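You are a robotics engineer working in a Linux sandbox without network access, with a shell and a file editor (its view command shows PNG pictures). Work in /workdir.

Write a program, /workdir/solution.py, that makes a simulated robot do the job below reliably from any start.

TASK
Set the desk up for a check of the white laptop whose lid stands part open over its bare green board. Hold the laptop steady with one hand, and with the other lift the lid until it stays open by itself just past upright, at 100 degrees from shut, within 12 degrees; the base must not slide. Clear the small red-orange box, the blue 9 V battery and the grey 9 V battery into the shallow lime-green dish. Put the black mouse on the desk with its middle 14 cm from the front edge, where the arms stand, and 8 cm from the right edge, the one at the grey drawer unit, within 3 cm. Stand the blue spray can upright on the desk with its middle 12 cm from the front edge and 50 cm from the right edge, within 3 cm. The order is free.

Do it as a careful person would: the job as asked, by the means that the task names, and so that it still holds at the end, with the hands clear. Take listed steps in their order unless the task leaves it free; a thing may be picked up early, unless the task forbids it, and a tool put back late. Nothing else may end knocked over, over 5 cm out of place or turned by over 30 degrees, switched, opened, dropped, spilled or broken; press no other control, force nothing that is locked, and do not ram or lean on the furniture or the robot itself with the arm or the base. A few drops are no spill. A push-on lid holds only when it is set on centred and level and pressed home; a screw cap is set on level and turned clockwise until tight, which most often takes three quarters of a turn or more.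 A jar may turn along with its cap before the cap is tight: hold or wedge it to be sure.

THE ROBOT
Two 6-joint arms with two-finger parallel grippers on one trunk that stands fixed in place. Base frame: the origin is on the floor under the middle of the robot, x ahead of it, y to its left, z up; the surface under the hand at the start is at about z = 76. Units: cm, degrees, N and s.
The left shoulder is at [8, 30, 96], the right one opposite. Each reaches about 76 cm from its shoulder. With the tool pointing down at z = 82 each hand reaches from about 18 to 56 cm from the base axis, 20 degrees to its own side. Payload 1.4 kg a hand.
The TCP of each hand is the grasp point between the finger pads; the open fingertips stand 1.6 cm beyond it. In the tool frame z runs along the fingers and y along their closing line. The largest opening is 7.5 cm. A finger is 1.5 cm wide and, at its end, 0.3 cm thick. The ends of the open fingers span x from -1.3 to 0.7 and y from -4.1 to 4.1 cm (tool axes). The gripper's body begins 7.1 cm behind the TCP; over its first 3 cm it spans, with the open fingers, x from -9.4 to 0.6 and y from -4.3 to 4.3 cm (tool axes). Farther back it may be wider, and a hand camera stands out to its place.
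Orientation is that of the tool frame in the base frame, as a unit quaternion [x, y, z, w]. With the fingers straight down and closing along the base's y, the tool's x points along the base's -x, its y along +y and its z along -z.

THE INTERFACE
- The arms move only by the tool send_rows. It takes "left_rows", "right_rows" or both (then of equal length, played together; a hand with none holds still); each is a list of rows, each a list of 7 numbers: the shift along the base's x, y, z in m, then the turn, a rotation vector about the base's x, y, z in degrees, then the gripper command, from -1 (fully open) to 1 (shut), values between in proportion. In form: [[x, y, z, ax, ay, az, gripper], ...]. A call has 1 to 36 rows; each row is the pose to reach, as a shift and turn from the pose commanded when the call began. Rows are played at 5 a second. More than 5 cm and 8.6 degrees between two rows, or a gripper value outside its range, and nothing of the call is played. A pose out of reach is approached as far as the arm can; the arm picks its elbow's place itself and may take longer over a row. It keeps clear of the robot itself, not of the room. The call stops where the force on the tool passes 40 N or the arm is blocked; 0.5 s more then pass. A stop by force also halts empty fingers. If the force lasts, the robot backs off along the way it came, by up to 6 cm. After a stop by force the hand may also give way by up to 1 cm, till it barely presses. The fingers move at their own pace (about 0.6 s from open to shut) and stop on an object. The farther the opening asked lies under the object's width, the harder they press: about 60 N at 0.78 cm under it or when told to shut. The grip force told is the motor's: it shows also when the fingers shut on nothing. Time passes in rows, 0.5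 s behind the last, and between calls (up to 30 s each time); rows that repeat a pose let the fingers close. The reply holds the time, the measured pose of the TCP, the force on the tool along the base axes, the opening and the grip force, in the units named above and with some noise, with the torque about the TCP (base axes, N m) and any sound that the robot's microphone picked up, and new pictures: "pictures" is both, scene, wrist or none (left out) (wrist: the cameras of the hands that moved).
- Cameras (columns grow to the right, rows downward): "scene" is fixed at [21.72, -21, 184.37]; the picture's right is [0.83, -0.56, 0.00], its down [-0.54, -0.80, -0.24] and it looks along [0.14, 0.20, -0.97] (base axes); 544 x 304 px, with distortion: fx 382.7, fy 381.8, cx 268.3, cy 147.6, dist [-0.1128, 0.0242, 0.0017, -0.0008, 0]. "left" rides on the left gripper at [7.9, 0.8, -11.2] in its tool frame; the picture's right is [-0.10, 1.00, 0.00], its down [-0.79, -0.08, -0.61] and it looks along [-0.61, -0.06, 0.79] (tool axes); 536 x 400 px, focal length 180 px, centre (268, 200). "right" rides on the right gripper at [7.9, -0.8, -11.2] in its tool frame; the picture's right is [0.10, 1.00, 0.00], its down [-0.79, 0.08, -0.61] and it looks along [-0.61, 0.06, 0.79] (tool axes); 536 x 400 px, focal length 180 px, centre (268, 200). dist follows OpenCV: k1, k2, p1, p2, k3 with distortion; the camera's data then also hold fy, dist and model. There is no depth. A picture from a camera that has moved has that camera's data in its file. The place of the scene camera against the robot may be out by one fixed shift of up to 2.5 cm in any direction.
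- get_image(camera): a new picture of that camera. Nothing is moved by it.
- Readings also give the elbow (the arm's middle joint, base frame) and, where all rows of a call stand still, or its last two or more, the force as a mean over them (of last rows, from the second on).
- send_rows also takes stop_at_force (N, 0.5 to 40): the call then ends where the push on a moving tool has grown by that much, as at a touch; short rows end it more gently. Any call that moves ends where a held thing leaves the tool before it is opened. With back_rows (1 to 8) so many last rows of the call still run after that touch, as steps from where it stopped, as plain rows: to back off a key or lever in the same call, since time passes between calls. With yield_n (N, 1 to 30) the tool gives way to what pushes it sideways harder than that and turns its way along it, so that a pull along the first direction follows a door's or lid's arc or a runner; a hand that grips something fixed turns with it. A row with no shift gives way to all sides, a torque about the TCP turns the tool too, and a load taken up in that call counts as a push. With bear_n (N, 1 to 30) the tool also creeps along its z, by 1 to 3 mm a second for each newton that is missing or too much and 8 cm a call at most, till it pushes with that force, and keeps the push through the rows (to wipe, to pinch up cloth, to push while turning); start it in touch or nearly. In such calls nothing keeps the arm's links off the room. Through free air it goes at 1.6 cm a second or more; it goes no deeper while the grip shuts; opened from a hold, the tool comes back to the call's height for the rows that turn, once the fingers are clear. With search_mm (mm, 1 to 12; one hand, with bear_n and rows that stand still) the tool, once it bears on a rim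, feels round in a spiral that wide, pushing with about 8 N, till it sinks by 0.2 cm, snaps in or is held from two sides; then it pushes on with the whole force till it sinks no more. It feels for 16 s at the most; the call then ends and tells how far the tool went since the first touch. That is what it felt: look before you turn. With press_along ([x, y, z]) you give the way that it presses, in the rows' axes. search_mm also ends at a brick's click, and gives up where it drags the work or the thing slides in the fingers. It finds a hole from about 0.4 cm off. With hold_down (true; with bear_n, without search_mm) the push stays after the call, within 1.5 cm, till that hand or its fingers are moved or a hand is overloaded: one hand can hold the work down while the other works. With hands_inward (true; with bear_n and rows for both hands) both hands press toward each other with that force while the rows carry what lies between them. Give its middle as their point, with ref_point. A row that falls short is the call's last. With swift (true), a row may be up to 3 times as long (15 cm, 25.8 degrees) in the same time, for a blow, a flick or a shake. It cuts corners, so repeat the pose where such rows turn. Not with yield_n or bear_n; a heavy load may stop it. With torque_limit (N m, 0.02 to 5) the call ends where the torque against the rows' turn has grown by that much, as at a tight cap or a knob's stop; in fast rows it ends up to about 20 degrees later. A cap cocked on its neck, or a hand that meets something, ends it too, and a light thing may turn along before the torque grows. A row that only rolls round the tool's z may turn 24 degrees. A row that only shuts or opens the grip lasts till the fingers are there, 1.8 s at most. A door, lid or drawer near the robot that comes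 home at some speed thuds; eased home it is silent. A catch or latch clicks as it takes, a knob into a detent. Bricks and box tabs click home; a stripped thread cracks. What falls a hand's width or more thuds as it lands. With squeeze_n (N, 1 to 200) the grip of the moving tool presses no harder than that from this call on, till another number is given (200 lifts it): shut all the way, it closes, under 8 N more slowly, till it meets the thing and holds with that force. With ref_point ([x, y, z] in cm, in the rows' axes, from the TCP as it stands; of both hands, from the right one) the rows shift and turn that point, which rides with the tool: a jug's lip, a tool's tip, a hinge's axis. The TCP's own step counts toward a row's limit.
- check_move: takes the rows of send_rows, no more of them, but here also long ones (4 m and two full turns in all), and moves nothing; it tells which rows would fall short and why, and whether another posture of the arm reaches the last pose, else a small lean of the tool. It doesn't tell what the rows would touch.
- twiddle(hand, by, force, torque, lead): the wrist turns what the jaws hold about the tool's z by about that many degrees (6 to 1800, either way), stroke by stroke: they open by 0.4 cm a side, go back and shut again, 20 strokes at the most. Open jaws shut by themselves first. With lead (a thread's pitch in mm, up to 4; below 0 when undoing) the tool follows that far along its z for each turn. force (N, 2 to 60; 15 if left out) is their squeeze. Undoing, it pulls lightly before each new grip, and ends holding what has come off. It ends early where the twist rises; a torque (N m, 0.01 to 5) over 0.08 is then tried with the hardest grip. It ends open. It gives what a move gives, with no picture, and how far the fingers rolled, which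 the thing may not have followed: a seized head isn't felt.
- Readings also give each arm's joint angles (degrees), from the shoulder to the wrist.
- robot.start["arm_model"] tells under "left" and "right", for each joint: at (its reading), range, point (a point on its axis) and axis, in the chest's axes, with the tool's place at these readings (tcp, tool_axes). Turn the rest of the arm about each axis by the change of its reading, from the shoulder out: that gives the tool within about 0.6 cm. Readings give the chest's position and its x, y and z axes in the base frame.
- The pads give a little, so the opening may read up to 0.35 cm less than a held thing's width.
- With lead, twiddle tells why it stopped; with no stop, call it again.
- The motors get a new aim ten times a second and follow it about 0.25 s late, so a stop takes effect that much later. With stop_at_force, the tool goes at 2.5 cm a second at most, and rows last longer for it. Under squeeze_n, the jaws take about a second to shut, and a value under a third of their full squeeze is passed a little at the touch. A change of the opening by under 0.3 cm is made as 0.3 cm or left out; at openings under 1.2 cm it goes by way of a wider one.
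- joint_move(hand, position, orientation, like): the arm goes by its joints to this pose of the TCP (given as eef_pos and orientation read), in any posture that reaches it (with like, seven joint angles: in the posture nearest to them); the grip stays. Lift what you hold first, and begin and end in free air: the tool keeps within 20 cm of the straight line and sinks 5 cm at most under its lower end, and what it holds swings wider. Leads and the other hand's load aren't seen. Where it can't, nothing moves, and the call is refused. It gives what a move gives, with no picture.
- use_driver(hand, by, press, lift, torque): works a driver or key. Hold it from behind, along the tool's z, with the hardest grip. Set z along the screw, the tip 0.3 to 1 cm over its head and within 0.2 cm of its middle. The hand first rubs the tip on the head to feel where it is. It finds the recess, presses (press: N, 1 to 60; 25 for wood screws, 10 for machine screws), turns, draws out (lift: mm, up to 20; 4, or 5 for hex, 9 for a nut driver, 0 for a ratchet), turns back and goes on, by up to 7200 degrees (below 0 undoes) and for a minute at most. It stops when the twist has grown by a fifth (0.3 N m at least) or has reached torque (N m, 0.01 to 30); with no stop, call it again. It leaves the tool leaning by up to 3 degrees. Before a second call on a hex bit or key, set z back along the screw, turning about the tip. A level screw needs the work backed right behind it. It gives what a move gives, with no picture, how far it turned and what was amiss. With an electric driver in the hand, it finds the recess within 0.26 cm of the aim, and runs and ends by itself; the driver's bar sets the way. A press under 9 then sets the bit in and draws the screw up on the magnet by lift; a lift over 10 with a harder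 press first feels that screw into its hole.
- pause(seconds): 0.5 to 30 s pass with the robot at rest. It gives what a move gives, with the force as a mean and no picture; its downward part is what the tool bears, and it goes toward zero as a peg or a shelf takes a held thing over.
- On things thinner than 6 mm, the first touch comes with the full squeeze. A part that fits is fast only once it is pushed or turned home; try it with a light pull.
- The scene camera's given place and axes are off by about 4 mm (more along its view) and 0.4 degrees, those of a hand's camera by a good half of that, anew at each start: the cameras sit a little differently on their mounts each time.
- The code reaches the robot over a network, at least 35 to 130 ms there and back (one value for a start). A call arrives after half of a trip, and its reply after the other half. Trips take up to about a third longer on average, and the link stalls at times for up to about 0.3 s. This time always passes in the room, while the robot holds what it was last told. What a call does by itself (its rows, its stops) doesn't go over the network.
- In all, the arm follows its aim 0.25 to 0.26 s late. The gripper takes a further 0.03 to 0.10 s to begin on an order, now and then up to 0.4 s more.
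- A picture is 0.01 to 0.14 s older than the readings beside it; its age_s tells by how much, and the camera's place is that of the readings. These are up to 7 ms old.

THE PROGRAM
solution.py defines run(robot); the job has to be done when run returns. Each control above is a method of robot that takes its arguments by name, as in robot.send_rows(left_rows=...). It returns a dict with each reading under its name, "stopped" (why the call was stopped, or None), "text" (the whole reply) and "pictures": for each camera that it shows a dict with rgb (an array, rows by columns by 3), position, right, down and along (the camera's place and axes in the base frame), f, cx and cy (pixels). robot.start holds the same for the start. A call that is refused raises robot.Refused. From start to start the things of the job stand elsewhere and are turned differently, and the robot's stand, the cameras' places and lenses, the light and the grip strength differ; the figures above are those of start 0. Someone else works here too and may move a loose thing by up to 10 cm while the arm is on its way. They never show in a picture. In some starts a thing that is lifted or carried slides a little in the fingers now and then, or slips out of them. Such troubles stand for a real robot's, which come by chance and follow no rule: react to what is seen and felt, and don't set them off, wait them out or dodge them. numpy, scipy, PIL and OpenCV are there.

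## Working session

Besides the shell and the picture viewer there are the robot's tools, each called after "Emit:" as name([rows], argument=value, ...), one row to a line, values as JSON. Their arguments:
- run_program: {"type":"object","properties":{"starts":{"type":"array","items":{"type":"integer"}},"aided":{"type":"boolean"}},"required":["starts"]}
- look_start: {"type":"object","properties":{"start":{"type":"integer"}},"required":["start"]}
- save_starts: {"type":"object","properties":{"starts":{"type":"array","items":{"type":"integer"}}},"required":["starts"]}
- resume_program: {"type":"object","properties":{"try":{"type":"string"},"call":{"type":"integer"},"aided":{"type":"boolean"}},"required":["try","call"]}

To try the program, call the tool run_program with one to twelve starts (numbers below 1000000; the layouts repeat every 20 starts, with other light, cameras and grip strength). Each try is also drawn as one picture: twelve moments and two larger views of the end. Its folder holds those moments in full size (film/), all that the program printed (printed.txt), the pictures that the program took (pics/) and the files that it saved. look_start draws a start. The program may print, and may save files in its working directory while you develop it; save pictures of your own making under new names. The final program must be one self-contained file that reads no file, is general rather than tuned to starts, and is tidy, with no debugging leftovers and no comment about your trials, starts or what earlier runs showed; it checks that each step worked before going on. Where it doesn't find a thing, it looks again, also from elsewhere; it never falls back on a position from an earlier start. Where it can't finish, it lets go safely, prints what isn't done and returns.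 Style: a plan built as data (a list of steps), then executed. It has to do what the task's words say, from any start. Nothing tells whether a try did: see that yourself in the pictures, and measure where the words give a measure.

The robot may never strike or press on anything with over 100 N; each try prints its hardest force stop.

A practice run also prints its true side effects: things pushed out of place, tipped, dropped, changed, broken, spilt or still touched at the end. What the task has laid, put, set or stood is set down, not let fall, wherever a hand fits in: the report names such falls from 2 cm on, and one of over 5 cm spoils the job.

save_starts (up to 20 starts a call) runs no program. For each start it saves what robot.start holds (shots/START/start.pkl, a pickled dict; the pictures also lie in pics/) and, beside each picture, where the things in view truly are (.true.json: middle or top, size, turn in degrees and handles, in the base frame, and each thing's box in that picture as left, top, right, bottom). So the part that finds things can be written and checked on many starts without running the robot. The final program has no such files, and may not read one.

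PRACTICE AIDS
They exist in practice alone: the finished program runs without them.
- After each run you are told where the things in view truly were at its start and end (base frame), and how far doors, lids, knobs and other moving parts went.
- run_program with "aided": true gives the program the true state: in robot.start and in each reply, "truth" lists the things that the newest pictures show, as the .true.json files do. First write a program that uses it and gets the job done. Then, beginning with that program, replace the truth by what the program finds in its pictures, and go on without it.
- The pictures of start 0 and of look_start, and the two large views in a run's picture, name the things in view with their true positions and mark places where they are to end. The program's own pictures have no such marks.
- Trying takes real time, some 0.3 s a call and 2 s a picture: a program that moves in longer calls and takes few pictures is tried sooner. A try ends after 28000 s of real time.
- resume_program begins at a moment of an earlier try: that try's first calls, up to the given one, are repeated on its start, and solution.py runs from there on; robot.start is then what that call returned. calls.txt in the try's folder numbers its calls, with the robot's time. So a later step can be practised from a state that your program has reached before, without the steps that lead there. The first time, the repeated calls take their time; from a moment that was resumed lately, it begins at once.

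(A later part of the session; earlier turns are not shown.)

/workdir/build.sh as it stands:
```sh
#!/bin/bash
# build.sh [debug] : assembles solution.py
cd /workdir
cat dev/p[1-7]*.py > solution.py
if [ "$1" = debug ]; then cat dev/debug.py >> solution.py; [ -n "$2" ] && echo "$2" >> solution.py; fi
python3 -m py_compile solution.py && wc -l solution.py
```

Emit:
run_program(starts=[50,51,52,53,54,55,56,57,58,59,61])

```text
start 50: the program ran to its end; ended at 309 s after 185 calls; force stops 0; side effects: none; picture: runs/023_start50/film.png
truly, at the start (base frame, cm): opened laptop middle [56.7, -14.3, 76.9], turned -100.0 degrees; laptop lid middle [61.1, -15.1, 85.7], turned to 55.0 degrees (shut 0.0, open 130.0); wireless mouse middle [26.5, -23.1, 77.5], turned 148.0 degrees; bare desk edge top [32.5, 36.0, 76.0], turned -90.0 degrees; small orange box middle [30.3, 9.9, 77.2], turned -124.0 degrees; green parts dish middle [29.6, -3.4, 76.9], turned 51.0 degrees; 9 V battery middle [42.4, 16.3, 78.4], turned 65.0 degrees; 9 V battery middle [40.3, -17.6, 78.4], turned 27.0 degrees; contact cleaner can middle [48.1, 20.8, 81.3], turned 19.0 degrees; spray button middle [47.1, 20.0, 87.7], slid to -0.0 (shut 0.0, open 0.2); touchpad bracket middle [59.8, 40.2, 76.2], turned -94.0 degrees; old toothbrush middle [61.0, 20.7, 77.3], turned 37.0 degrees; keyboard ribbon middle [66.8, 26.5, 77.2], its own corners [[61.8, 27.8, 76.5], [61.8, 25.4, 76.9], [71.8, 25.1, 77.0], [72.0, 27.5, 77.0]], 100% lying open; laptop fan middle [54.9, -4.8, 77.2], turned to 0.0 degrees (shut 0.0, open 360.0); woven work mat middle [72.3, 25.0, 76.1], turned -92.0 degrees; laptop top case middle [73.3, 27.9, 76.8], turned -93.0 degrees
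truly, at the end (base frame, cm): opened laptop middle [56.6, -14.2, 76.9], turned -101.0 degrees; laptop lid middle [67.1, -16.2, 87.1], turned to 96.7 degrees (shut 0.0, open 130.0); wireless mouse middle [34.1, -26.1, 77.5], turned 148.0 degrees; bare desk edge top [32.5, 36.0, 76.0], turned -90.0 degrees; small orange box middle [32.0, -0.6, 77.6], turned -137.0 degrees; green parts dish middle [29.6, -3.4, 76.9], turned 51.0 degrees; 9 V battery middle [29.5, -3.5, 78.8], turned 45.0 degrees; 9 V battery middle [27.2, -6.1, 78.8], turned 56.0 degrees; contact cleaner can middle [32.4, 15.4, 81.3], turned 37.0 degrees; spray button middle [31.7, 14.3, 87.7], slid to -0.0 (shut 0.0, open 0.2); touchpad bracket middle [59.8, 40.2, 76.2], turned -94.0 degrees; old toothbrush middle [61.0, 20.7, 77.3], turned 37.0 degrees; keyboard ribbon middle [66.8, 26.5, 77.2], its own corners [[61.8, 27.8, 76.5], [61.8, 25.4, 76.9], [71.8, 25.1, 77.0], [72.0, 27.5, 77.0]], 100% lying open
truly, parts that move: laptop lid turns from 0 (shut) to 130 (open) degrees: 55 at the start, 54.8 to 96.7 on the way, 96.7 at the end; spray button slides from 0 (shut) to 2 (open) mm: -0 at the start, -0 to -0 on the way, -0 at the end; laptop fan turns from 0 (shut) to 360 (open) degrees: 0 at the start, 0 to 0 on the way, -0 at the end; tape roll turns from 0 (shut) to 360 (open) degrees: -0 at the start, -0 to -0 on the way, -0 at the end
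Step: put the red-orange box into the dish
Step: put the grey battery into the dish
Step: stand the mouse 14 cm from the front edge and 8 cm from the right edge
Step: stand the spray can 12 cm from the front edge and 50 cm from the right edge
Step: put the blue battery into the dish
Step: hold the laptop and lift its lid to 100 degrees
Done: put the red-orange box into the dish
Done: put the blue battery into the dish
Done: put the grey battery into the dish
Done: stand the mouse 14 cm from the front edge and 8 cm from the right edge
Done: stand the spray can 12 cm from the front edge and 50 cm from the right edge
Done: hold the laptop and lift its lid to 100 degrees

start 51: the program ran to its end; ended at 314 s after 187 calls; force stops 0; side effects: none; picture: runs/023_start51/film.png
truly, at the start (base frame, cm): opened laptop middle [56.7, -9.3, 76.9], turned -100.0 degrees; laptop lid middle [61.1, -10.1, 85.7], turned to 55.0 degrees (shut 0.0, open 130.0); wireless mouse middle [23.4, -19.5, 77.5], turned -145.0 degrees; bare desk edge top [32.5, 41.0, 76.0], turned -90.0 degrees; small orange box middle [44.1, 17.4, 77.2], turned -162.0 degrees; green parts dish middle [34.3, 0.2, 76.9], turned 76.0 degrees; 9 V battery middle [35.8, 12.1, 78.4], turned -83.0 degrees; 9 V battery middle [35.6, -11.3, 78.4], turned 43.0 degrees; contact cleaner can middle [48.5, 26.1, 81.3], turned -11.0 degrees; spray button middle [47.3, 25.9, 87.7], slid to -0.0 (shut 0.0, open 0.2); old toothbrush middle [61.0, 25.7, 77.3], turned 37.0 degrees; keyboard ribbon middle [66.8, 31.5, 77.2], its own corners [[61.8, 32.8, 76.5], [61.8, 30.4, 76.9], [71.8, 30.1, 77.0], [72.0, 32.5, 77.0]], 100% lying open; woven work mat middle [72.3, 30.0, 76.1], turned -92.0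 degrees; laptop fan middle [54.9, 0.2, 77.2], turned to 0.0 degrees (shut 0.0, open 360.0); laptop top case middle [73.3, 32.9, 76.8], turned -93.0 degrees; red precision screwdriver middle [69.1, 17.9, 76.9], turned 86.0 degrees
truly, at the end (base frame, cm): opened laptop middle [56.6, -9.2, 76.9], turned -100.0 degrees; laptop lid middle [67.4, -11.2, 87.1], turned to 98.3 degrees (shut 0.0, open 130.0); wireless mouse middle [34.1, -21.1, 77.5], turned -146.0 degrees; bare desk edge top [32.5, 41.0, 76.0], turned -90.0 degrees; small orange box middle [35.5, 3.8, 77.6], turned 70.0 degrees; green parts dish middle [34.3, 0.2, 76.9], turned 76.0 degrees; 9 V battery middle [33.4, -3.6, 78.8], turned -100.0 degrees; 9 V battery middle [34.2, 0.3, 78.8], turned 60.0 degrees; contact cleaner can middle [32.0, 21.2, 81.3], turned -8.0 degrees; spray button middle [30.8, 20.9, 87.7], slid to -0.0 (shut 0.0, open 0.2); old toothbrush middle [61.0, 25.7, 77.3], turned 37.0 degrees; touchpad bracket middle [59.8, 45.2, 76.2], turned -94.0 degrees; keyboard ribbon middle [66.8, 31.5, 77.2], its own corners [[61.8, 32.8, 76.5], [61.8, 30.4, 76.9], [71.8, 30.1, 77.0], [72.0, 32.5, 77.0]], 100% lying open
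truly, parts that move: laptop lid turns from 0 (shut) to 130 (open) degrees: 55 at the start, 54.8 to 98.3 on the way, 98.3 at the end; spray button slides from 0 (shut) to 2 (open) mm: -0 at the start, -0 to -0 on the way, -0 at the end; laptop fan turns from 0 (shut) to 360 (open) degrees: 0 at the start, 0 to 0 on the way, 0 at the end; top grey unit drawer slides from 0 (shut) to 365 (open) mm: 0 at the start, 0 to 0 on the way, 0 at the end; second grey unit drawer slides from 0 (shut) to 365 (open) mm: 0 at the start, 0 to 0 on the way, 0 at the end; tape roll turns from 0 (shut) to 360 (open) degrees: -0 at the start, -0 to -0 on the way, -0 at the end
Step: put the red-orange box into the dish
Step: put the blue battery into the dish
Step: put the grey battery into the dish
Step: stand the mouse 14 cm from the front edge and 8 cm from the right edge
Step: stand the spray can 12 cm from the front edge and 50 cm from the right edge
Step: hold the laptop and lift its lid to 100 degrees
Done: put the red-orange box into the dish
Done: put the blue battery into the dish
Done: put the grey battery into the dish
Done: stand the mouse 14 cm from the front edge and 8 cm from the right edge
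Done: stand the spray can 12 cm from the front edge and 50 cm from the right edge
Done: hold the laptop and lift its lid to 100 degrees

start 52: the program ran to its end; ended at 307 s after 191 calls; force stops 0; side effects: none; picture: runs/023_start52/film.png
truly, at the start (base frame, cm): opened laptop middle [56.7, -9.3, 76.9], turned -100.0 degrees; laptop lid middle [61.1, -10.1, 85.7], turned to 55.0 degrees (shut 0.0, open 130.0); wireless mouse middle [36.5, -13.8, 77.5], turned 94.0 degrees; bare desk edge top [32.5, 41.0, 76.0], turned -90.0 degrees; small orange box middle [39.7, 13.3, 77.2], turned -107.0 degrees; green parts dish middle [35.6, -0.4, 76.9], turned 5.0 degrees; 9 V battery middle [52.7, 15.9, 78.4], turned 153.0 degrees; 9 V battery middle [28.8, -21.1, 78.4], turned -89.0 degrees; contact cleaner can middle [47.6, 24.6, 81.3], turned -36.0 degrees; spray button middle [46.4, 24.9, 87.7], slid to -0.0 (shut 0.0, open 0.2); old toothbrush middle [61.0, 25.7, 77.3], turned 37.0 degrees; touchpad bracket middle [59.8, 45.2, 76.2], turned -94.0 degrees; laptop fan middle [54.9, 0.2, 77.2], turned to 0.0 degrees (shut 0.0, open 360.0); keyboard ribbon middle [66.8, 31.5, 77.2], its own corners [[61.8, 32.8, 76.5], [61.8, 30.4, 76.9], [71.8, 30.1, 77.0], [72.0, 32.5, 77.0]], 100% lying open; top grey unit drawer middle [69.4, -59.0, 85.4], slid to 0.0 (shut 0.0, open 36.5); dead cell bin middle [76.0, -49.0, 100.2], turned -90.0 degrees
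truly, at the end (base frame, cm): opened laptop middle [56.6, -9.2, 76.9], turned -101.0 degrees; laptop lid middle [67.5, -11.2, 87.0], turned to 98.7 degrees (shut 0.0, open 130.0); wireless mouse middle [34.3, -21.0, 77.5], turned 94.0 degrees; bare desk edge top [32.5, 41.0, 76.0], turned -90.0 degrees; small orange box middle [39.5, -0.2, 77.6], turned -169.0 degrees; green parts dish middle [35.6, -0.4, 76.9], turned 5.0 degrees; 9 V battery middle [31.8, -1.0, 78.8], turned -171.0 degrees; 9 V battery middle [35.7, -0.5, 78.8], turned -175.0 degrees; contact cleaner can middle [32.4, 20.6, 81.3], turned -35.0 degrees; spray button middle [31.2, 21.0, 87.7], slid to -0.0 (shut 0.0, open 0.2); old toothbrush middle [61.0, 25.7, 77.3], turned 37.0 degrees; touchpad bracket middle [59.8, 45.2, 76.2], turned -94.0 degrees; keyboard ribbon middle [66.8, 31.5, 77.2], its own corners [[61.8, 32.8, 76.5], [61.8, 30.4, 76.9], [71.8, 30.1, 77.0], [72.0, 32.5, 77.0]], 100% lying open
truly, parts that move: laptop lid turns from 0 (shut) to 130 (open) degrees: 55 at the start, 54.8 to 98.7 on the way, 98.7 at the end; spray button slides from 0 (shut) to 2 (open) mm: -0 at the start, -0 to -0 on the way, -0 at the end; laptop fan turns from 0 (shut) to 360 (open) degrees: 0 at the start, 0 to 0 on the way, -0 at the end; top grey unit drawer slides from 0 (shut) to 365 (open) mm: 0 at the start, 0 to 0 on the way, 0 at the end; tape roll turns from 0 (shut) to 360 (open) degrees: -0 at the start, -0 to -0 on the way, -0 at the end
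Step: put the red-orange box into the dish
Step: put the blue battery into the dish
Step: put the grey battery into the dish
Step: stand the mouse 14 cm from the front edge and 8 cm from the right edge
Step: stand the spray can 12 cm from the front edge and 50 cm from the right edge
Step: hold the laptop and lift its lid to 100 degrees
Done: put the red-orange box into the dish
Done: put the blue battery into the dish
Done: put the grey battery into the dish
Done: stand the mouse 14 cm from the front edge and 8 cm from the right edge
Done: stand the spray can 12 cm from the front edge and 50 cm from the right edge
Done: hold the laptop and lift its lid to 100 degrees

start 53: the program ran to its end; ended at 354 s after 227 calls; force stops 0; side effects: none; picture: runs/023_start53/film.png
truly, at the start (base frame, cm): opened laptop middle [56.7, -14.3, 76.9], turned -100.0 degrees; laptop lid middle [61.1, -15.1, 85.7], turned to 55.0 degrees (shut 0.0, open 130.0); wireless mouse middle [23.5, -18.5, 77.5], turned 168.0 degrees; bare desk edge top [32.5, 36.0, 76.0], turned -90.0 degrees; small orange box middle [30.9, 15.5, 77.2], turned -104.0 degrees; green parts dish middle [33.2, 1.7, 76.9], turned 125.0 degrees; 9 V battery middle [45.6, 14.6, 78.4], turned -55.0 degrees; 9 V battery middle [38.2, -11.8, 78.4], turned 56.0 degrees; contact cleaner can middle [47.3, 21.7, 81.3], turned -162.0 degrees; spray button middle [48.3, 22.5, 87.7], slid to -0.0 (shut 0.0, open 0.2); touchpad bracket middle [59.8, 40.2, 76.2], turned -94.0 degrees; old toothbrush middle [61.0, 20.7, 77.3], turned 37.0 degrees; keyboard ribbon middle [66.8, 26.5, 77.2], its own corners [[61.8, 27.8, 76.5], [61.8, 25.4, 76.9], [71.8, 25.1, 77.0], [72.0, 27.5, 77.0]],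 100% lying open; laptop fan middle [54.9, -4.8, 77.2], turned to 0.0 degrees (shut 0.0, open 360.0); woven work mat middle [72.3, 25.0, 76.1], turned -92.0 degrees; laptop top case middle [73.3, 27.9, 76.8], turned -93.0 degrees
truly, at the end (base frame, cm): opened laptop middle [57.2, -14.3, 76.9], turned -99.0 degrees; laptop lid middle [67.7, -15.9, 87.1], turned to 96.5 degrees (shut 0.0, open 130.0); wireless mouse middle [33.9, -25.9, 77.5], turned 171.0 degrees; bare desk edge top [32.5, 36.0, 76.0], turned -90.0 degrees; small orange box middle [35.3, -1.6, 77.6], turned -59.0 degrees; green parts dish middle [33.2, 1.7, 76.9], turned 125.0 degrees; 9 V battery middle [30.8, 4.9, 78.8], turned -49.0 degrees; 9 V battery middle [33.2, 1.9, 78.8], turned 130.0 degrees; contact cleaner can middle [31.9, 15.7, 81.3], turned -126.0 degrees; spray button middle [32.3, 16.8, 87.7], slid to -0.0 (shut 0.0, open 0.2); touchpad bracket middle [59.8, 40.2, 76.2], turned -94.0 degrees; old toothbrush middle [61.0, 20.7, 77.3], turned 37.0 degrees; keyboard ribbon middle [66.8, 26.5, 77.2], its own corners [[61.8, 27.8, 76.5], [61.8, 25.4, 76.9], [71.8, 25.1, 77.0], [72.0, 27.5, 77.0]], 100% lying open; laptop fan middle [55.1, -4.9, 77.2], turned to 0.2 degrees (shut 0.0, open 360.0)
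truly, parts that move: laptop lid turns from 0 (shut) to 130 (open) degrees: 55 at the start, 54.8 to 96.5 on the way, 96.5 at the end; spray button slides from 0 (shut) to 2 (open) mm: -0 at the start, -0 to -0 on the way, -0 at the end; laptop fan turns from 0 (shut) to 360 (open) degrees: 0 at the start, 0 to 0.2 on the way, 0.2 at the end; tape roll turns from 0 (shut) to 360 (open) degrees: -0 at the start, -0 to -0 on the way, -0 at the end
Step: put the red-orange box into the dish
Step: put the blue battery into the dish
Step: put the grey battery into the dish
Step: stand the mouse 14 cm from the front edge and 8 cm from the right edge
Step: stand the spray can 12 cm from the front edge and 50 cm from the right edge
Trouble: there is no room to take the spray can and set it down
Step: stand the spray can 12 cm from the front edge and 50 cm from the right edge
Trouble: there is no room to take the spray can and set it down
Step: stand the spray can 12 cm from the front edge and 50 cm from the right edge
Step: hold the laptop and lift its lid to 100 degrees
Done: put the red-orange box into the dish
Done: put the blue battery into the dish
Done: put the grey battery into the dish
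Done: stand the mouse 14 cm from the front edge and 8 cm from the right edge
Done: stand the spray can 12 cm from the front edge and 50 cm from the right edge
Done: hold the laptop and lift its lid to 100 degrees

start 54: the program ran to its end; ended at 327 s after 198 calls; force stops 0; side effects: none; picture: runs/023_start54/film.png
truly, at the start (base frame, cm): opened laptop middle [51.7, -9.3, 76.9], turned -100.0 degrees; laptop lid middle [56.1, -10.1, 85.7], turned to 55.0 degrees (shut 0.0, open 130.0); wireless mouse middle [21.8, -10.1, 77.5], turned -68.0 degrees; bare desk edge top [27.5, 41.0, 76.0], turned -90.0 degrees; small orange box middle [33.4, 21.7, 77.2], turned -37.0 degrees; green parts dish middle [25.8, 5.1, 76.9], turned -22.0 degrees; 9 V battery middle [39.2, 27.3, 78.4], turned 106.0 degrees; 9 V battery middle [29.1, -13.5, 78.4], turned 98.0 degrees; contact cleaner can middle [43.3, 21.6, 81.3], turned 21.0 degrees; spray button middle [42.4, 20.8, 87.7], slid to -0.0 (shut 0.0, open 0.2); old toothbrush middle [56.0, 25.7, 77.3], turned 37.0 degrees; touchpad bracket middle [54.8, 45.2, 76.2], turned -94.0 degrees; keyboard ribbon middle [61.8, 31.5, 77.2], its own corners [[56.8, 32.8, 76.5], [56.8, 30.4, 76.9], [66.8, 30.1, 77.0], [67.0, 32.5, 77.0]], 100% lying open; woven work mat middle [67.3, 30.0, 76.1], turned -92.0 degrees; laptop top case middle [68.3, 32.9, 76.8], turned -93.0 degrees; red precision screwdriver middle [64.1, 17.9, 76.9], turned 86.0 degrees
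truly, at the end (base frame, cm): opened laptop middle [51.7, -9.2, 76.9], turned -100.0 degrees; laptop lid middle [62.4, -11.2, 87.1], turned to 97.9 degrees (shut 0.0, open 130.0); wireless mouse middle [29.8, -21.7, 77.5], turned -68.0 degrees; bare desk edge top [27.5, 41.0, 76.0], turned -90.0 degrees; small orange box middle [25.9, 5.1, 77.6], turned -10.0 degrees; green parts dish middle [25.8, 5.1, 76.9], turned -22.0 degrees; 9 V battery middle [22.2, 6.5, 78.8], turned -25.0 degrees; 9 V battery middle [29.5, 3.6, 78.8], turned 160.0 degrees; contact cleaner can middle [27.1, 21.0, 81.3], turned 28.0 degrees; spray button middle [26.3, 20.1, 87.7], slid to -0.0 (shut 0.0, open 0.2); old toothbrush middle [56.0, 25.7, 77.3], turned 37.0 degrees; touchpad bracket middle [54.8, 45.2, 76.2], turned -94.0 degrees; keyboard ribbon middle [61.8, 31.5, 77.2], its own corners [[56.8, 32.8, 76.5], [56.8, 30.4, 76.9], [66.8, 30.1, 77.0], [67.0, 32.5, 77.0]], 100% lying open; dead cell bin middle [71.0, -49.0, 100.2], turned -90.0 degrees; top grey unit drawer middle [64.4, -59.0, 85.4], slid to 0.0 (shut 0.0, open 36.5); woven work mat middle [67.3, 30.0, 76.1], turned -92.0 degrees
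truly, parts that move: laptop lid turns from 0 (shut) to 130 (open) degrees: 55 at the start, 54.8 to 97.9 on the way, 97.9 at the end; spray button slides from 0 (shut) to 2 (open) mm: -0 at the start, -0 to -0 on the way, -0 at the end; laptop fan turns from 0 (shut) to 360 (open) degrees: 0 at the start, 0 to 0 on the way, -0 at the end; top grey unit drawer slides from 0 (shut) to 365 (open) mm: 0 at the start, 0 to 0 on the way, 0 at the end; tape roll turns from 0 (shut) to 360 (open) degrees: -0 at the start, -0 to -0 on the way, -0 at the end
Step: put the blue battery into the dish
Step: put the grey battery into the dish
Step: stand the mouse 14 cm from the front edge and 8 cm from the right edge
Step: stand the spray can 12 cm from the front edge and 50 cm from the right edge
Step: put the red-orange box into the dish
Step: hold the laptop and lift its lid to 100 degrees
Done: put the red-orange box into the dish
Done: put the blue battery into the dish
Done: put the grey battery into the dish
Done: stand the mouse 14 cm from the front edge and 8 cm from the right edge
Done: stand the spray can 12 cm from the front edge and 50 cm from the right edge
Done: hold the laptop and lift its lid to 100 degrees

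start 55: the program ran to its end; ended at 353 s after 209 calls; force stops 0; side effects: none; picture: runs/023_start55/film.png
truly, at the start (base frame, cm): opened laptop middle [56.7, -14.3, 76.9], turned -100.0 degrees; laptop lid middle [61.1, -15.1, 85.7], turned to 55.0 degrees (shut 0.0, open 130.0); wireless mouse middle [23.6, -10.1, 77.5], turned 9.0 degrees; bare desk edge top [32.5, 36.0, 76.0], turned -90.0 degrees; small orange box middle [42.4, 12.3, 77.2], turned 53.0 degrees; green parts dish middle [31.4, 0.7, 76.9], turned 178.0 degrees; 9 V battery middle [50.1, 4.6, 78.4], turned 39.0 degrees; 9 V battery middle [41.5, -16.2, 78.4], turned -32.0 degrees; contact cleaner can middle [49.1, 17.7, 81.3], turned 63.0 degrees; spray button middle [48.9, 16.5, 87.7], slid to -0.0 (shut 0.0, open 0.2); old toothbrush middle [61.0, 20.7, 77.3], turned 37.0 degrees; touchpad bracket middle [59.8, 40.2, 76.2], turned -94.0 degrees; keyboard ribbon middle [66.8, 26.5, 77.2], its own corners [[61.8, 27.8, 76.5], [61.8, 25.4, 76.9], [71.8, 25.1, 77.0], [72.0, 27.5, 77.0]], 100% lying open; laptop fan middle [54.9, -4.8, 77.2], turned to 0.0 degrees (shut 0.0, open 360.0); woven work mat middle [72.3, 25.0, 76.1], turned -92.0 degrees; laptop top case middle [73.3, 27.9, 76.8], turned -93.0 degrees
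truly, at the end (base frame, cm): opened laptop middle [56.6, -14.2, 76.9], turned -100.0 degrees; laptop lid middle [67.1, -16.2, 87.1], turned to 96.2 degrees (shut 0.0, open 130.0); wireless mouse middle [34.2, -26.1, 77.5], turned 10.0 degrees; bare desk edge top [32.5, 36.0, 76.0], turned -90.0 degrees; small orange box middle [27.3, 0.5, 77.6], turned 174.0 degrees; green parts dish middle [31.4, 0.7, 76.9], turned 178.0 degrees; 9 V battery middle [31.7, -1.5, 78.8], turned 30.0 degrees; 9 V battery middle [35.2, 0.8, 78.8], turned -5.0 degrees; contact cleaner can middle [32.2, 15.4, 81.3], turned 53.0 degrees; spray button middle [31.9, 14.2, 87.7], slid to -0.0 (shut 0.0, open 0.2); touchpad bracket middle [59.8, 40.2, 76.2], turned -94.0 degrees; old toothbrush middle [61.0, 20.7, 77.3], turned 37.0 degrees; keyboard ribbon middle [66.8, 26.5, 77.2], its own corners [[61.8, 27.8, 76.5], [61.8, 25.4, 76.9], [71.8, 25.1, 77.0], [72.0, 27.5, 77.0]], 100% lying open; laptop fan middle [54.9, -4.7, 77.2], turned to 0.0 degrees (shut 0.0, open 360.0)
truly, parts that move: laptop lid turns from 0 (shut) to 130 (open) degrees: 55 at the start, 54.8 to 96.2 on the way, 96.2 at the end; spray button slides from 0 (shut) to 2 (open) mm: -0 at the start, -0 to -0 on the way, -0 at the end; laptop fan turns from 0 (shut) to 360 (open) degrees: 0 at the start, 0 to 0 on the way, 0 at the end; tape roll turns from 0 (shut) to 360 (open) degrees: -0 at the start, -0 to -0 on the way, -0 at the end
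Step: put the red-orange box into the dish
Step: put the grey battery into the dish
Step: stand the spray can 12 cm from the front edge and 50 cm from the right edge
Step: put the blue battery into the dish
Step: stand the mouse 14 cm from the front edge and 8 cm from the right edge
Trouble: the fingers do not get down round the mouse
Step: stand the mouse 14 cm from the front edge and 8 cm from the right edge
Step: hold the laptop and lift its lid to 100 degrees
Done: put the red-orange box into the dish
Done: put the blue battery into the dish
Done: put the grey battery into the dish
Done: stand the mouse 14 cm from the front edge and 8 cm from the right edge
Done: stand the spray can 12 cm from the front edge and 50 cm from the right edge
Done: hold the laptop and lift its lid to 100 degrees

start 56: the program ran to its end; ended at 312 s after 189 calls; force stops 0; side effects: none; picture: runs/023_start56/film.png
truly, at the start (base frame, cm): opened laptop middle [56.7, -14.3, 76.9], turned -100.0 degrees; laptop lid middle [61.1, -15.1, 85.7], turned to 55.0 degrees (shut 0.0, open 130.0); wireless mouse middle [24.7, -25.7, 77.5], turned 57.0 degrees; bare desk edge top [32.5, 36.0, 76.0], turned -90.0 degrees; small orange box middle [36.7, 20.7, 77.2], turned 45.0 degrees; green parts dish middle [33.6, -3.6, 76.9], turned 142.0 degrees; 9 V battery middle [44.2, 9.7, 78.4], turned 158.0 degrees; 9 V battery middle [42.3, -25.4, 78.4], turned 83.0 degrees; contact cleaner can middle [47.9, 22.5, 81.3], turned 22.0 degrees; spray button middle [47.0, 21.7, 87.7], slid to -0.0 (shut 0.0, open 0.2); old toothbrush middle [61.0, 20.7, 77.3], turned 37.0 degrees; touchpad bracket middle [59.8, 40.2, 76.2], turned -94.0 degrees; keyboard ribbon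 middle [66.8, 26.5, 77.2], its own corners [[61.8, 27.8, 76.5], [61.8, 25.4, 76.9], [71.8, 25.1, 77.0], [72.0, 27.5, 77.0]], 100% lying open; laptop fan middle [54.9, -4.8, 77.2], turned to 0.0 degrees (shut 0.0, open 360.0); woven work mat middle [72.3, 25.0, 76.1], turned -92.0 degrees; laptop top case middle [73.3, 27.9, 76.8], turned -93.0 degrees
truly, at the end (base frame, cm): opened laptop middle [56.7, -14.3, 76.9], turned -100.0 degrees; laptop lid middle [67.4, -16.2, 87.1], turned to 98.0 degrees (shut 0.0, open 130.0); wireless mouse middle [34.3, -26.3, 77.5], turned 57.0 degrees; bare desk edge top [32.5, 36.0, 76.0], turned -90.0 degrees; small orange box middle [36.2, -5.8, 77.6], turned 45.0 degrees; green parts dish middle [33.6, -3.6, 76.9], turned 142.0 degrees; 9 V battery middle [30.9, -1.6, 78.8], turned 135.0 degrees; 9 V battery middle [33.4, -3.7, 78.8], turned 44.0 degrees; contact cleaner can middle [32.4, 15.3, 81.3], turned 25.0 degrees; spray button middle [31.6, 14.4, 87.7], slid to -0.0 (shut 0.0, open 0.2); touchpad bracket middle [59.8, 40.2, 76.2], turned -94.0 degrees; old toothbrush middle [61.0, 20.7, 77.3], turned 37.0 degrees; keyboard ribbon middle [66.8, 26.5, 77.2], its own corners [[61.8, 27.8, 76.5], [61.8, 25.4, 76.9], [71.8, 25.1, 77.0], [72.0, 27.5, 77.0]], 100% lying open
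truly, parts that move: laptop lid turns from 0 (shut) to 130 (open) degrees: 55 at the start, 54.8 to 98 on the way, 98 at the end; spray button slides from 0 (shut) to 2 (open) mm: -0 at the start, -0 to -0 on the way, -0 at the end; laptop fan turns from 0 (shut) to 360 (open) degrees: 0 at the start, 0 to 0 on the way, 0 at the end; tape roll turns from 0 (shut) to 360 (open) degrees: -0 at the start, -0 to -0 on the way, -0 at the end
Step: put the red-orange box into the dish
Step: put the blue battery into the dish
Step: put the grey battery into the dish
Step: stand the mouse 14 cm from the front edge and 8 cm from the right edge
Step: stand the spray can 12 cm from the front edge and 50 cm from the right edge
Step: hold the laptop and lift its lid to 100 degrees
Done: put the red-orange box into the dish
Done: put the blue battery into the dish
Done: put the grey battery into the dish
Done: stand the mouse 14 cm from the front edge and 8 cm from the right edge
Done: stand the spray can 12 cm from the front edge and 50 cm from the right edge
Done: hold the laptop and lift its lid to 100 degrees

start 57: the program ran to its end; ended at 318 s after 196 calls; force stops 0; side effects: none; picture: runs/023_start57/film.png
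truly, at the start (base frame, cm): opened laptop middle [56.7, -9.3, 76.9], turned -100.0 degrees; laptop lid middle [61.1, -10.1, 85.7], turned to 55.0 degrees (shut 0.0, open 130.0); wireless mouse middle [36.0, -13.7, 77.5], turned -39.0 degrees; bare desk edge top [32.5, 41.0, 76.0], turned -90.0 degrees; small orange box middle [37.0, 21.4, 77.2], turned -37.0 degrees; green parts dish middle [25.4, 1.0, 76.9], turned 84.0 degrees; 9 V battery middle [51.2, 13.4, 78.4], turned -59.0 degrees; 9 V battery middle [42.3, -10.8, 78.4], turned -86.0 degrees; contact cleaner can middle [48.9, 24.1, 81.3], turned -6.0 degrees; spray button middle [47.7, 23.8, 87.7], slid to -0.0 (shut 0.0, open 0.2); old toothbrush middle [61.0, 25.7, 77.3], turned 37.0 degrees; touchpad bracket middle [59.8, 45.2, 76.2], turned -94.0 degrees; keyboard ribbon middle [66.8, 31.5, 77.2], its own corners [[61.8, 32.8, 76.5], [61.8, 30.4, 76.9], [71.8, 30.1, 77.0], [72.0, 32.5, 77.0]], 100% lying open; woven work mat middle [72.3, 30.0, 76.1], turned -92.0 degrees; laptop top case middle [73.3, 32.9, 76.8], turned -93.0 degrees; laptop fan middle [54.9, 0.2, 77.2], turned to 0.0 degrees (shut 0.0, open 360.0)
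truly, at the end (base frame, cm): opened laptop middle [56.6, -9.2, 76.9], turned -100.0 degrees; laptop lid middle [67.4, -11.2, 87.1], turned to 98.1 degrees (shut 0.0, open 130.0); wireless mouse middle [34.4, -20.6, 77.5], turned -38.0 degrees; bare desk edge top [32.5, 41.0, 76.0], turned -90.0 degrees; small orange box middle [23.9, -1.9, 77.6], turned -11.0 degrees; green parts dish middle [24.2, 1.2, 76.9], turned 83.0 degrees; 9 V battery middle [24.5, 6.2, 78.8], turned -177.0 degrees; 9 V battery middle [24.8, 2.7, 78.8], turned 9.0 degrees; contact cleaner can middle [32.7, 20.7, 81.3], turned -4.0 degrees; spray button middle [31.5, 20.4, 87.7], slid to -0.0 (shut 0.0, open 0.2); old toothbrush middle [61.0, 25.7, 77.3], turned 37.0 degrees; touchpad bracket middle [59.8, 45.2, 76.2], turned -94.0 degrees; keyboard ribbon middle [66.8, 31.5, 77.2], its own corners [[61.8, 32.8, 76.5], [61.8, 30.4, 76.9], [71.8, 30.1, 77.0], [72.0, 32.5, 77.0]], 100% lying open
truly, parts that move: laptop lid turns from 0 (shut) to 130 (open) degrees: 55 at the start, 54.8 to 98.1 on the way, 98.1 at the end; spray button slides from 0 (shut) to 2 (open) mm: -0 at the start, -0 to -0 on the way, -0 at the end; laptop fan turns from 0 (shut) to 360 (open) degrees: 0 at the start, 0 to 0 on the way, 0 at the end; top grey unit drawer slides from 0 (shut) to 365 (open) mm: 0 at the start, 0 to 0 on the way, 0 at the end; tape roll turns from 0 (shut) to 360 (open) degrees: -0 at the start, -0 to -0 on the way, -0 at the end
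Step: put the red-orange box into the dish
Step: put the blue battery into the dish
Step: put the grey battery into the dish
Step: stand the mouse 14 cm from the front edge and 8 cm from the right edge
Step: stand the spray can 12 cm from the front edge and 50 cm from the right edge
Step: hold the laptop and lift its lid to 100 degrees
Done: put the red-orange box into the dish
Done: put the blue battery into the dish
Done: put the grey battery into the dish
Done: stand the mouse 14 cm from the front edge and 8 cm from the right edge
Done: stand the spray can 12 cm from the front edge and 50 cm from the right edge
Done: hold the laptop and lift its lid to 100 degrees

start 58: the program ran to its end; ended at 313 s after 196 calls; force stops 0; side effects: none; picture: runs/023_start58/film.png
truly, at the start (base frame, cm): opened laptop middle [56.7, -14.3, 76.9], turned -100.0 degrees; laptop lid middle [61.1, -15.1, 85.7], turned to 55.0 degrees (shut 0.0, open 130.0); wireless mouse middle [29.3, -15.9, 77.5], turned 133.0 degrees; bare desk edge top [32.5, 36.0, 76.0], turned -90.0 degrees; small orange box middle [28.2, 11.2, 77.2], turned 34.0 degrees; green parts dish middle [33.6, -3.7, 76.9], turned -9.0 degrees; 9 V battery middle [43.5, 14.9, 78.4], turned -42.0 degrees; 9 V battery middle [25.1, -23.1, 78.4], turned -60.0 degrees; contact cleaner can middle [46.8, 22.3, 81.3], turned 145.0 degrees; spray button middle [48.0, 22.0, 87.7], slid to -0.0 (shut 0.0, open 0.2); old toothbrush middle [61.0, 20.7, 77.3], turned 37.0 degrees; touchpad bracket middle [59.8, 40.2, 76.2], turned -94.0 degrees; keyboard ribbon middle [66.8, 26.5, 77.2], its own corners [[61.8, 27.8, 76.5], [61.8, 25.4, 76.9], [71.8, 25.1, 77.0], [72.0, 27.5, 77.0]], 100%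 lying open; laptop fan middle [54.9, -4.8, 77.2], turned to 0.0 degrees (shut 0.0, open 360.0); woven work mat middle [72.3, 25.0, 76.1], turned -92.0 degrees; laptop top case middle [73.3, 27.9, 76.8], turned -93.0 degrees
truly, at the end (base frame, cm): opened laptop middle [56.6, -14.2, 76.9], turned -100.0 degrees; laptop lid middle [67.3, -16.2, 87.1], turned to 97.8 degrees (shut 0.0, open 130.0); wireless mouse middle [33.7, -26.1, 77.5], turned 132.0 degrees; bare desk edge top [32.5, 36.0, 76.0], turned -90.0 degrees; small orange box middle [36.6, -4.3, 77.6], turned 81.0 degrees; green parts dish middle [33.6, -3.7, 76.9], turned -9.0 degrees; 9 V battery middle [30.1, -3.3, 78.8], turned -10.0 degrees; 9 V battery middle [33.6, -1.0, 78.8], turned -11.0 degrees; contact cleaner can middle [32.4, 14.9, 81.3], turned 126.0 degrees; spray button middle [33.4, 14.2, 87.7], slid to -0.0 (shut 0.0, open 0.2); touchpad bracket middle [59.8, 40.2, 76.2], turned -94.0 degrees; old toothbrush middle [61.0, 20.7, 77.3], turned 37.0 degrees; keyboard ribbon middle [66.8, 26.5, 77.2], its own corners [[61.8, 27.8, 76.5], [61.8, 25.4, 76.9], [71.8, 25.1, 77.0], [72.0, 27.5, 77.0]], 100% lying open
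truly, parts that move: laptop lid turns from 0 (shut) to 130 (open) degrees: 55 at the start, 54.8 to 97.8 on the way, 97.8 at the end; spray button slides from 0 (shut) to 2 (open) mm: -0 at the start, -0 to -0 on the way, -0 at the end; laptop fan turns from 0 (shut) to 360 (open) degrees: 0 at the start, 0 to 0 on the way, 0 at the end; tape roll turns from 0 (shut) to 360 (open) degrees: -0 at the start, -0 to -0 on the way, -0 at the end
Step: put the red-orange box into the dish
Step: put the blue battery into the dish
Step: stand the mouse 14 cm from the front edge and 8 cm from the right edge
Step: put the grey battery into the dish
Step: stand the spray can 12 cm from the front edge and 50 cm from the right edge
Step: hold the laptop and lift its lid to 100 degrees
Done: put the red-orange box into the dish
Done: put the blue battery into the dish
Done: put the grey battery into the dish
Done: stand the mouse 14 cm from the front edge and 8 cm from the right edge
Done: stand the spray can 12 cm from the front edge and 50 cm from the right edge
Done: hold the laptop and lift its lid to 100 degrees

start 59: the program ran to its end; ended at 312 s after 186 calls; force stops 0; side effects: none; picture: runs/023_start59/film.png
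truly, at the start (base frame, cm): opened laptop middle [56.7, -9.3, 76.9], turned -100.0 degrees; laptop lid middle [61.1, -10.1, 85.7], turned to 55.0 degrees (shut 0.0, open 130.0); wireless mouse middle [23.5, -21.4, 77.5], turned -135.0 degrees; bare desk edge top [32.5, 41.0, 76.0], turned -90.0 degrees; small orange box middle [43.4, 28.8, 77.2], turned 160.0 degrees; green parts dish middle [27.0, 4.7, 76.9], turned 171.0 degrees; 9 V battery middle [45.5, 14.2, 78.4], turned 91.0 degrees; 9 V battery middle [27.4, -6.9, 78.4], turned -172.0 degrees; contact cleaner can middle [49.0, 25.6, 81.3], turned -11.0 degrees; spray button middle [47.8, 25.4, 87.7], slid to -0.0 (shut 0.0, open 0.2); old toothbrush middle [61.0, 25.7, 77.3], turned 37.0 degrees; touchpad bracket middle [59.8, 45.2, 76.2], turned -94.0 degrees; keyboard ribbon middle [66.8, 31.5, 77.2], its own corners [[61.8, 32.8, 76.5], [61.8, 30.4, 76.9], [71.8, 30.1, 77.0], [72.0, 32.5, 77.0]], 100% lying open; woven work mat middle [72.3, 30.0, 76.1], turned -92.0 degrees; laptop fan middle [54.9, 0.2, 77.2], turned to 0.0 degrees (shut 0.0, open 360.0); laptop top case middle [73.3, 32.9, 76.8], turned -93.0 degrees
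truly, at the end (base frame, cm): opened laptop middle [56.7, -9.3, 76.9], turned -100.0 degrees; laptop lid middle [67.4, -11.2, 87.1], turned to 98.0 degrees (shut 0.0, open 130.0); wireless mouse middle [34.0, -21.2, 77.5], turned -136.0 degrees; bare desk edge top [32.5, 41.0, 76.0], turned -90.0 degrees; small orange box middle [27.7, 4.3, 77.6], turned 160.0 degrees; green parts dish middle [27.0, 4.7, 76.9], turned 171.0 degrees; 9 V battery middle [30.9, 3.6, 78.8], turned 166.0 degrees; 9 V battery middle [24.1, 5.0, 78.8], turned 170.0 degrees; contact cleaner can middle [32.4, 20.6, 81.3], turned -13.0 degrees; spray button middle [31.2, 20.5, 87.7], slid to -0.0 (shut 0.0, open 0.2); old toothbrush middle [61.0, 25.7, 77.3], turned 37.0 degrees; touchpad bracket middle [59.8, 45.2, 76.2], turned -94.0 degrees; keyboard ribbon middle [66.8, 31.5, 77.2], its own corners [[61.8, 32.8, 76.5], [61.8, 30.4, 76.9], [71.8, 30.1, 77.0], [72.0, 32.5, 77.0]], 100% lying open
truly, parts that move: laptop lid turns from 0 (shut) to 130 (open) degrees: 55 at the start, 54.8 to 98 on the way, 98 at the end; spray button slides from 0 (shut) to 2 (open) mm: -0 at the start, -0 to -0 on the way, -0 at the end; laptop fan turns from 0 (shut) to 360 (open) degrees: 0 at the start, 0 to 0 on the way, 0 at the end; top grey unit drawer slides from 0 (shut) to 365 (open) mm: 0 at the start, 0 to 0 on the way, 0 at the end; tape roll turns from 0 (shut) to 360 (open) degrees: -0 at the start, -0 to -0 on the way, -0 at the end
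Step: put the blue battery into the dish
Step: put the grey battery into the dish
Step: stand the mouse 14 cm from the front edge and 8 cm from the right edge
Step: stand the spray can 12 cm from the front edge and 50 cm from the right edge
Step: put the red-orange box into the dish
Step: hold the laptop and lift its lid to 100 degrees
Done: put the red-orange box into the dish
Done: put the blue battery into the dish
Done: put the grey battery into the dish
Done: stand the mouse 14 cm from the front edge and 8 cm from the right edge
Done: stand the spray can 12 cm from the front edge and 50 cm from the right edge
Done: hold the laptop and lift its lid to 100 degrees

start 61: the program ran to its end; ended at 327 s after 218 calls; force stops 0; side effects: none; picture: runs/023_start61/film.png
truly, at the start (base frame, cm): opened laptop middle [61.7, -9.3, 76.9], turned -100.0 degrees; laptop lid middle [66.1, -10.1, 85.7], turned to 55.0 degrees (shut 0.0, open 130.0); wireless mouse middle [29.7, -18.9, 77.5], turned -171.0 degrees; bare desk edge top [37.5, 41.0, 76.0], turned -90.0 degrees; small orange box middle [36.6, 13.8, 77.2], turned -135.0 degrees; green parts dish middle [34.8, 0.8, 76.9], turned -104.0 degrees; 9 V battery middle [59.3, 17.0, 78.4], turned 99.0 degrees; 9 V battery middle [47.0, -4.3, 78.4], turned -114.0 degrees; contact cleaner can middle [52.8, 27.8, 81.3], turned -30.0 degrees; spray button middle [51.6, 28.0, 87.7], slid to -0.0 (shut 0.0, open 0.2); old toothbrush middle [66.0, 25.7, 77.3], turned 37.0 degrees; touchpad bracket middle [64.8, 45.2, 76.2], turned -94.0 degrees; keyboard ribbon middle [71.8, 31.5, 77.2], its own corners [[66.8, 32.8, 76.5], [66.8, 30.4, 76.9], [76.8, 30.1, 77.0], [77.0, 32.5, 77.0]],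 100% lying open; laptop fan middle [59.9, 0.2, 77.2], turned to 0.0 degrees (shut 0.0, open 360.0); woven work mat middle [77.3, 30.0, 76.1], turned -92.0 degrees; laptop top case middle [78.3, 32.9, 76.8], turned -93.0 degrees
truly, at the end (base frame, cm): opened laptop middle [61.6, -9.2, 76.9], turned -100.0 degrees; laptop lid middle [72.2, -11.2, 87.1], turned to 97.1 degrees (shut 0.0, open 130.0); wireless mouse middle [39.4, -21.0, 77.5], turned -167.0 degrees; bare desk edge top [37.5, 41.0, 76.0], turned -90.0 degrees; small orange box middle [36.4, 4.8, 77.6], turned -100.0 degrees; green parts dish middle [34.8, 0.8, 76.9], turned -104.0 degrees; 9 V battery middle [36.6, 1.6, 78.8], turned 102.0 degrees; 9 V battery middle [34.1, -2.3, 78.8], turned -100.0 degrees; contact cleaner can middle [37.3, 20.1, 81.3], turned -36.0 degrees; spray button middle [36.1, 20.5, 87.7], slid to -0.0 (shut 0.0, open 0.2); touchpad bracket middle [64.8, 45.2, 76.2], turned -94.0 degrees; old toothbrush middle [66.0, 25.7, 77.3], turned 37.0 degrees
truly, parts that move: laptop lid turns from 0 (shut) to 130 (open) degrees: 55 at the start, 54.7 to 97.1 on the way, 97.1 at the end; spray button slides from 0 (shut) to 2 (open) mm: -0 at the start, -0 to -0 on the way, -0 at the end; laptop fan turns from 0 (shut) to 360 (open) degrees: 0 at the start, 0 to 0 on the way, -0 at the end; tape roll turns from 0 (shut) to 360 (open) degrees: -0 at the start, -0 to -0 on the way, -0 at the end
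Step: put the red-orange box into the dish
Step: put the grey battery into the dish
Step: stand the mouse 14 cm from the front edge and 8 cm from the right edge
Trouble: the mouse has slipped out of the fingers
Step: stand the spray can 12 cm from the front edge and 50 cm from the right edge
Step: put the blue battery into the dish
Step: hold the laptop and lift its lid to 100 degrees
Done: put the red-orange box into the dish
Done: put the blue battery into the dish
Done: put the grey battery into the dish
Done: stand the mouse 14 cm from the front edge and 8 cm from the right edge
Done: stand the spray can 12 cm from the front edge and 50 cm from the right edge
Done: hold the laptop and lift its lid to 100 degrees
```

```bash
cd /workdir; ls runs/023_start53 runs/023_start53/film; tail -32 runs/023_start53/calls.txt | cut -c1-220; cat tmp/o3.txt
```

```text
runs/023_start53:
calls.txt
film
film.png
pics
printed.txt
solution.py

runs/023_start53/film:
00_0s.png
01_36s.png
02_71s.png
03_99s.png
04_147s.png
05_196s.png
06_217s.png
07_234s.png
08_278s.png
09_328s.png
10_332s.png
11_354s.png
196 299.1 s send_rows
197 306.1 s send_rows
198 306.2 s get_image
199 308.4 s send_rows
200 308.4 s get_image
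201 309.8 s send_rows
202 311.2 s send_rows
203 313.6 s send_rows
204 317.8 s send_rows
205 319.8 s send_rows
206 324.9 s send_rows
207 326.7 s send_rows
208 328.1 s send_rows
209 328.1 s get_image
210 329.4 s send_rows
211 329.4 s get_image
212 330.6 s send_rows
213 330.7 s get_image
214 331.9 s send_rows
215 332.0 s get_image
216 334.0 s send_rows
217 335.1 s send_rows
218 336.0 s send_rows
219 337.0 s send_rows
220 337.9 s send_rows
221 339.5 s send_rows
222 344.1 s send_rows
223 346.7 s send_rows
224 353.5 s send_rows
225 353.6 s get_image
226 353.6 s get_image
227 353.7 s get_image
0:0 dish@[12. 24.] grey@[19. 15.] | red- r p40 s0 z2.3 m4.4 UP0.7 44s
0:2 dish@[ 9. 23.] blue@[23. 46.] | spra l p50 s0 z6.5 m4.2 | mous r p-10 s0 z2.0 m1.4 95s
1:0 mous@[ 9. 16.] grey@[15. 18.] | blue l p50 s0 z2.7 m4.0 73s
1:1 grey@[17. 26.] dish@[ 7. 27.] | blue l p40 s12 z2.7 m3.2 52s
1:2 dish@[12. 27.] spra@[31. 60.] | blue l p50 s0 z2.7 m4.4 78s
2:0 red-@[12. 65.] dish@[ 8. 38.] | spra l p50 s0 z6.5 m3.9 45s
2:2 mous@[ 3. 17.] red-@[ 7. 57.] | spra l p50 s-0 z6.5 m3.9 28s
3:0 red-@[26. 44.] grey@[17. 29.] | spra l p50 s-0 z6.5 m4.2 | mous r p-10 s0 z2.0 m2.7 34s
3:1 red-@[11. 50.] grey@[20. 35.] | spra l p50 s0 z6.5 m4.2 | mous r p-10 s0 z2.0 m3.5 | grey l p0 s0 z3.9 m3.2 | blue l p10 s0 z4.6 m4.2 UP0.7 53s
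3:2 mous@[12. 23.] blue@[20. 43.] | spra l p50 s-0 z6.5 m4.2 | grey l p10 s0 z4.6 m2.0 33s
```

View /workdir/runs/023_start53/film.png

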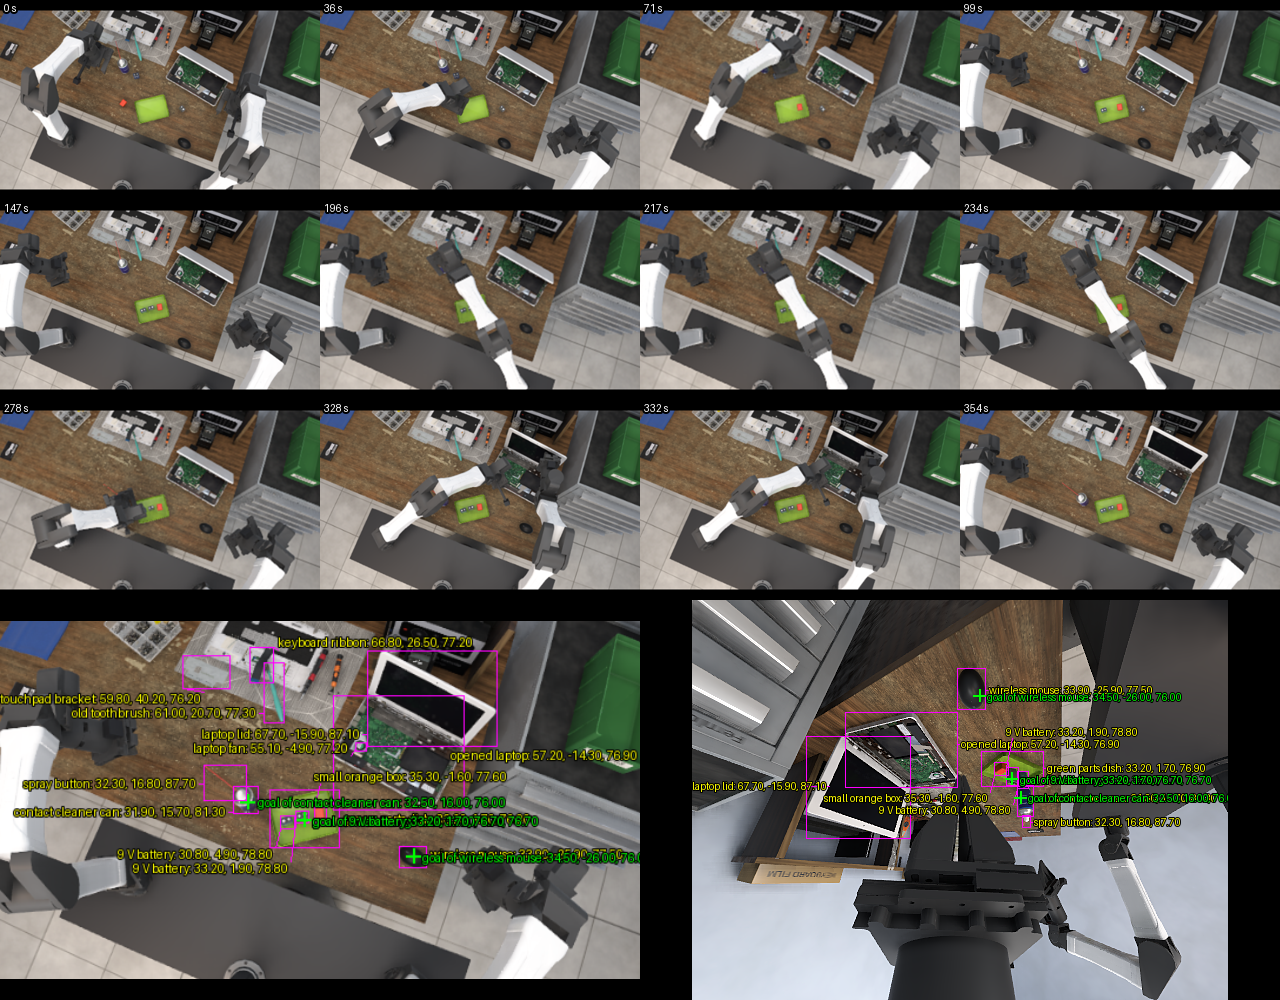

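```bash
cd /workdir; pkill -f t23.py; ./build.sh debug
```

```text
1886 solution.py
```

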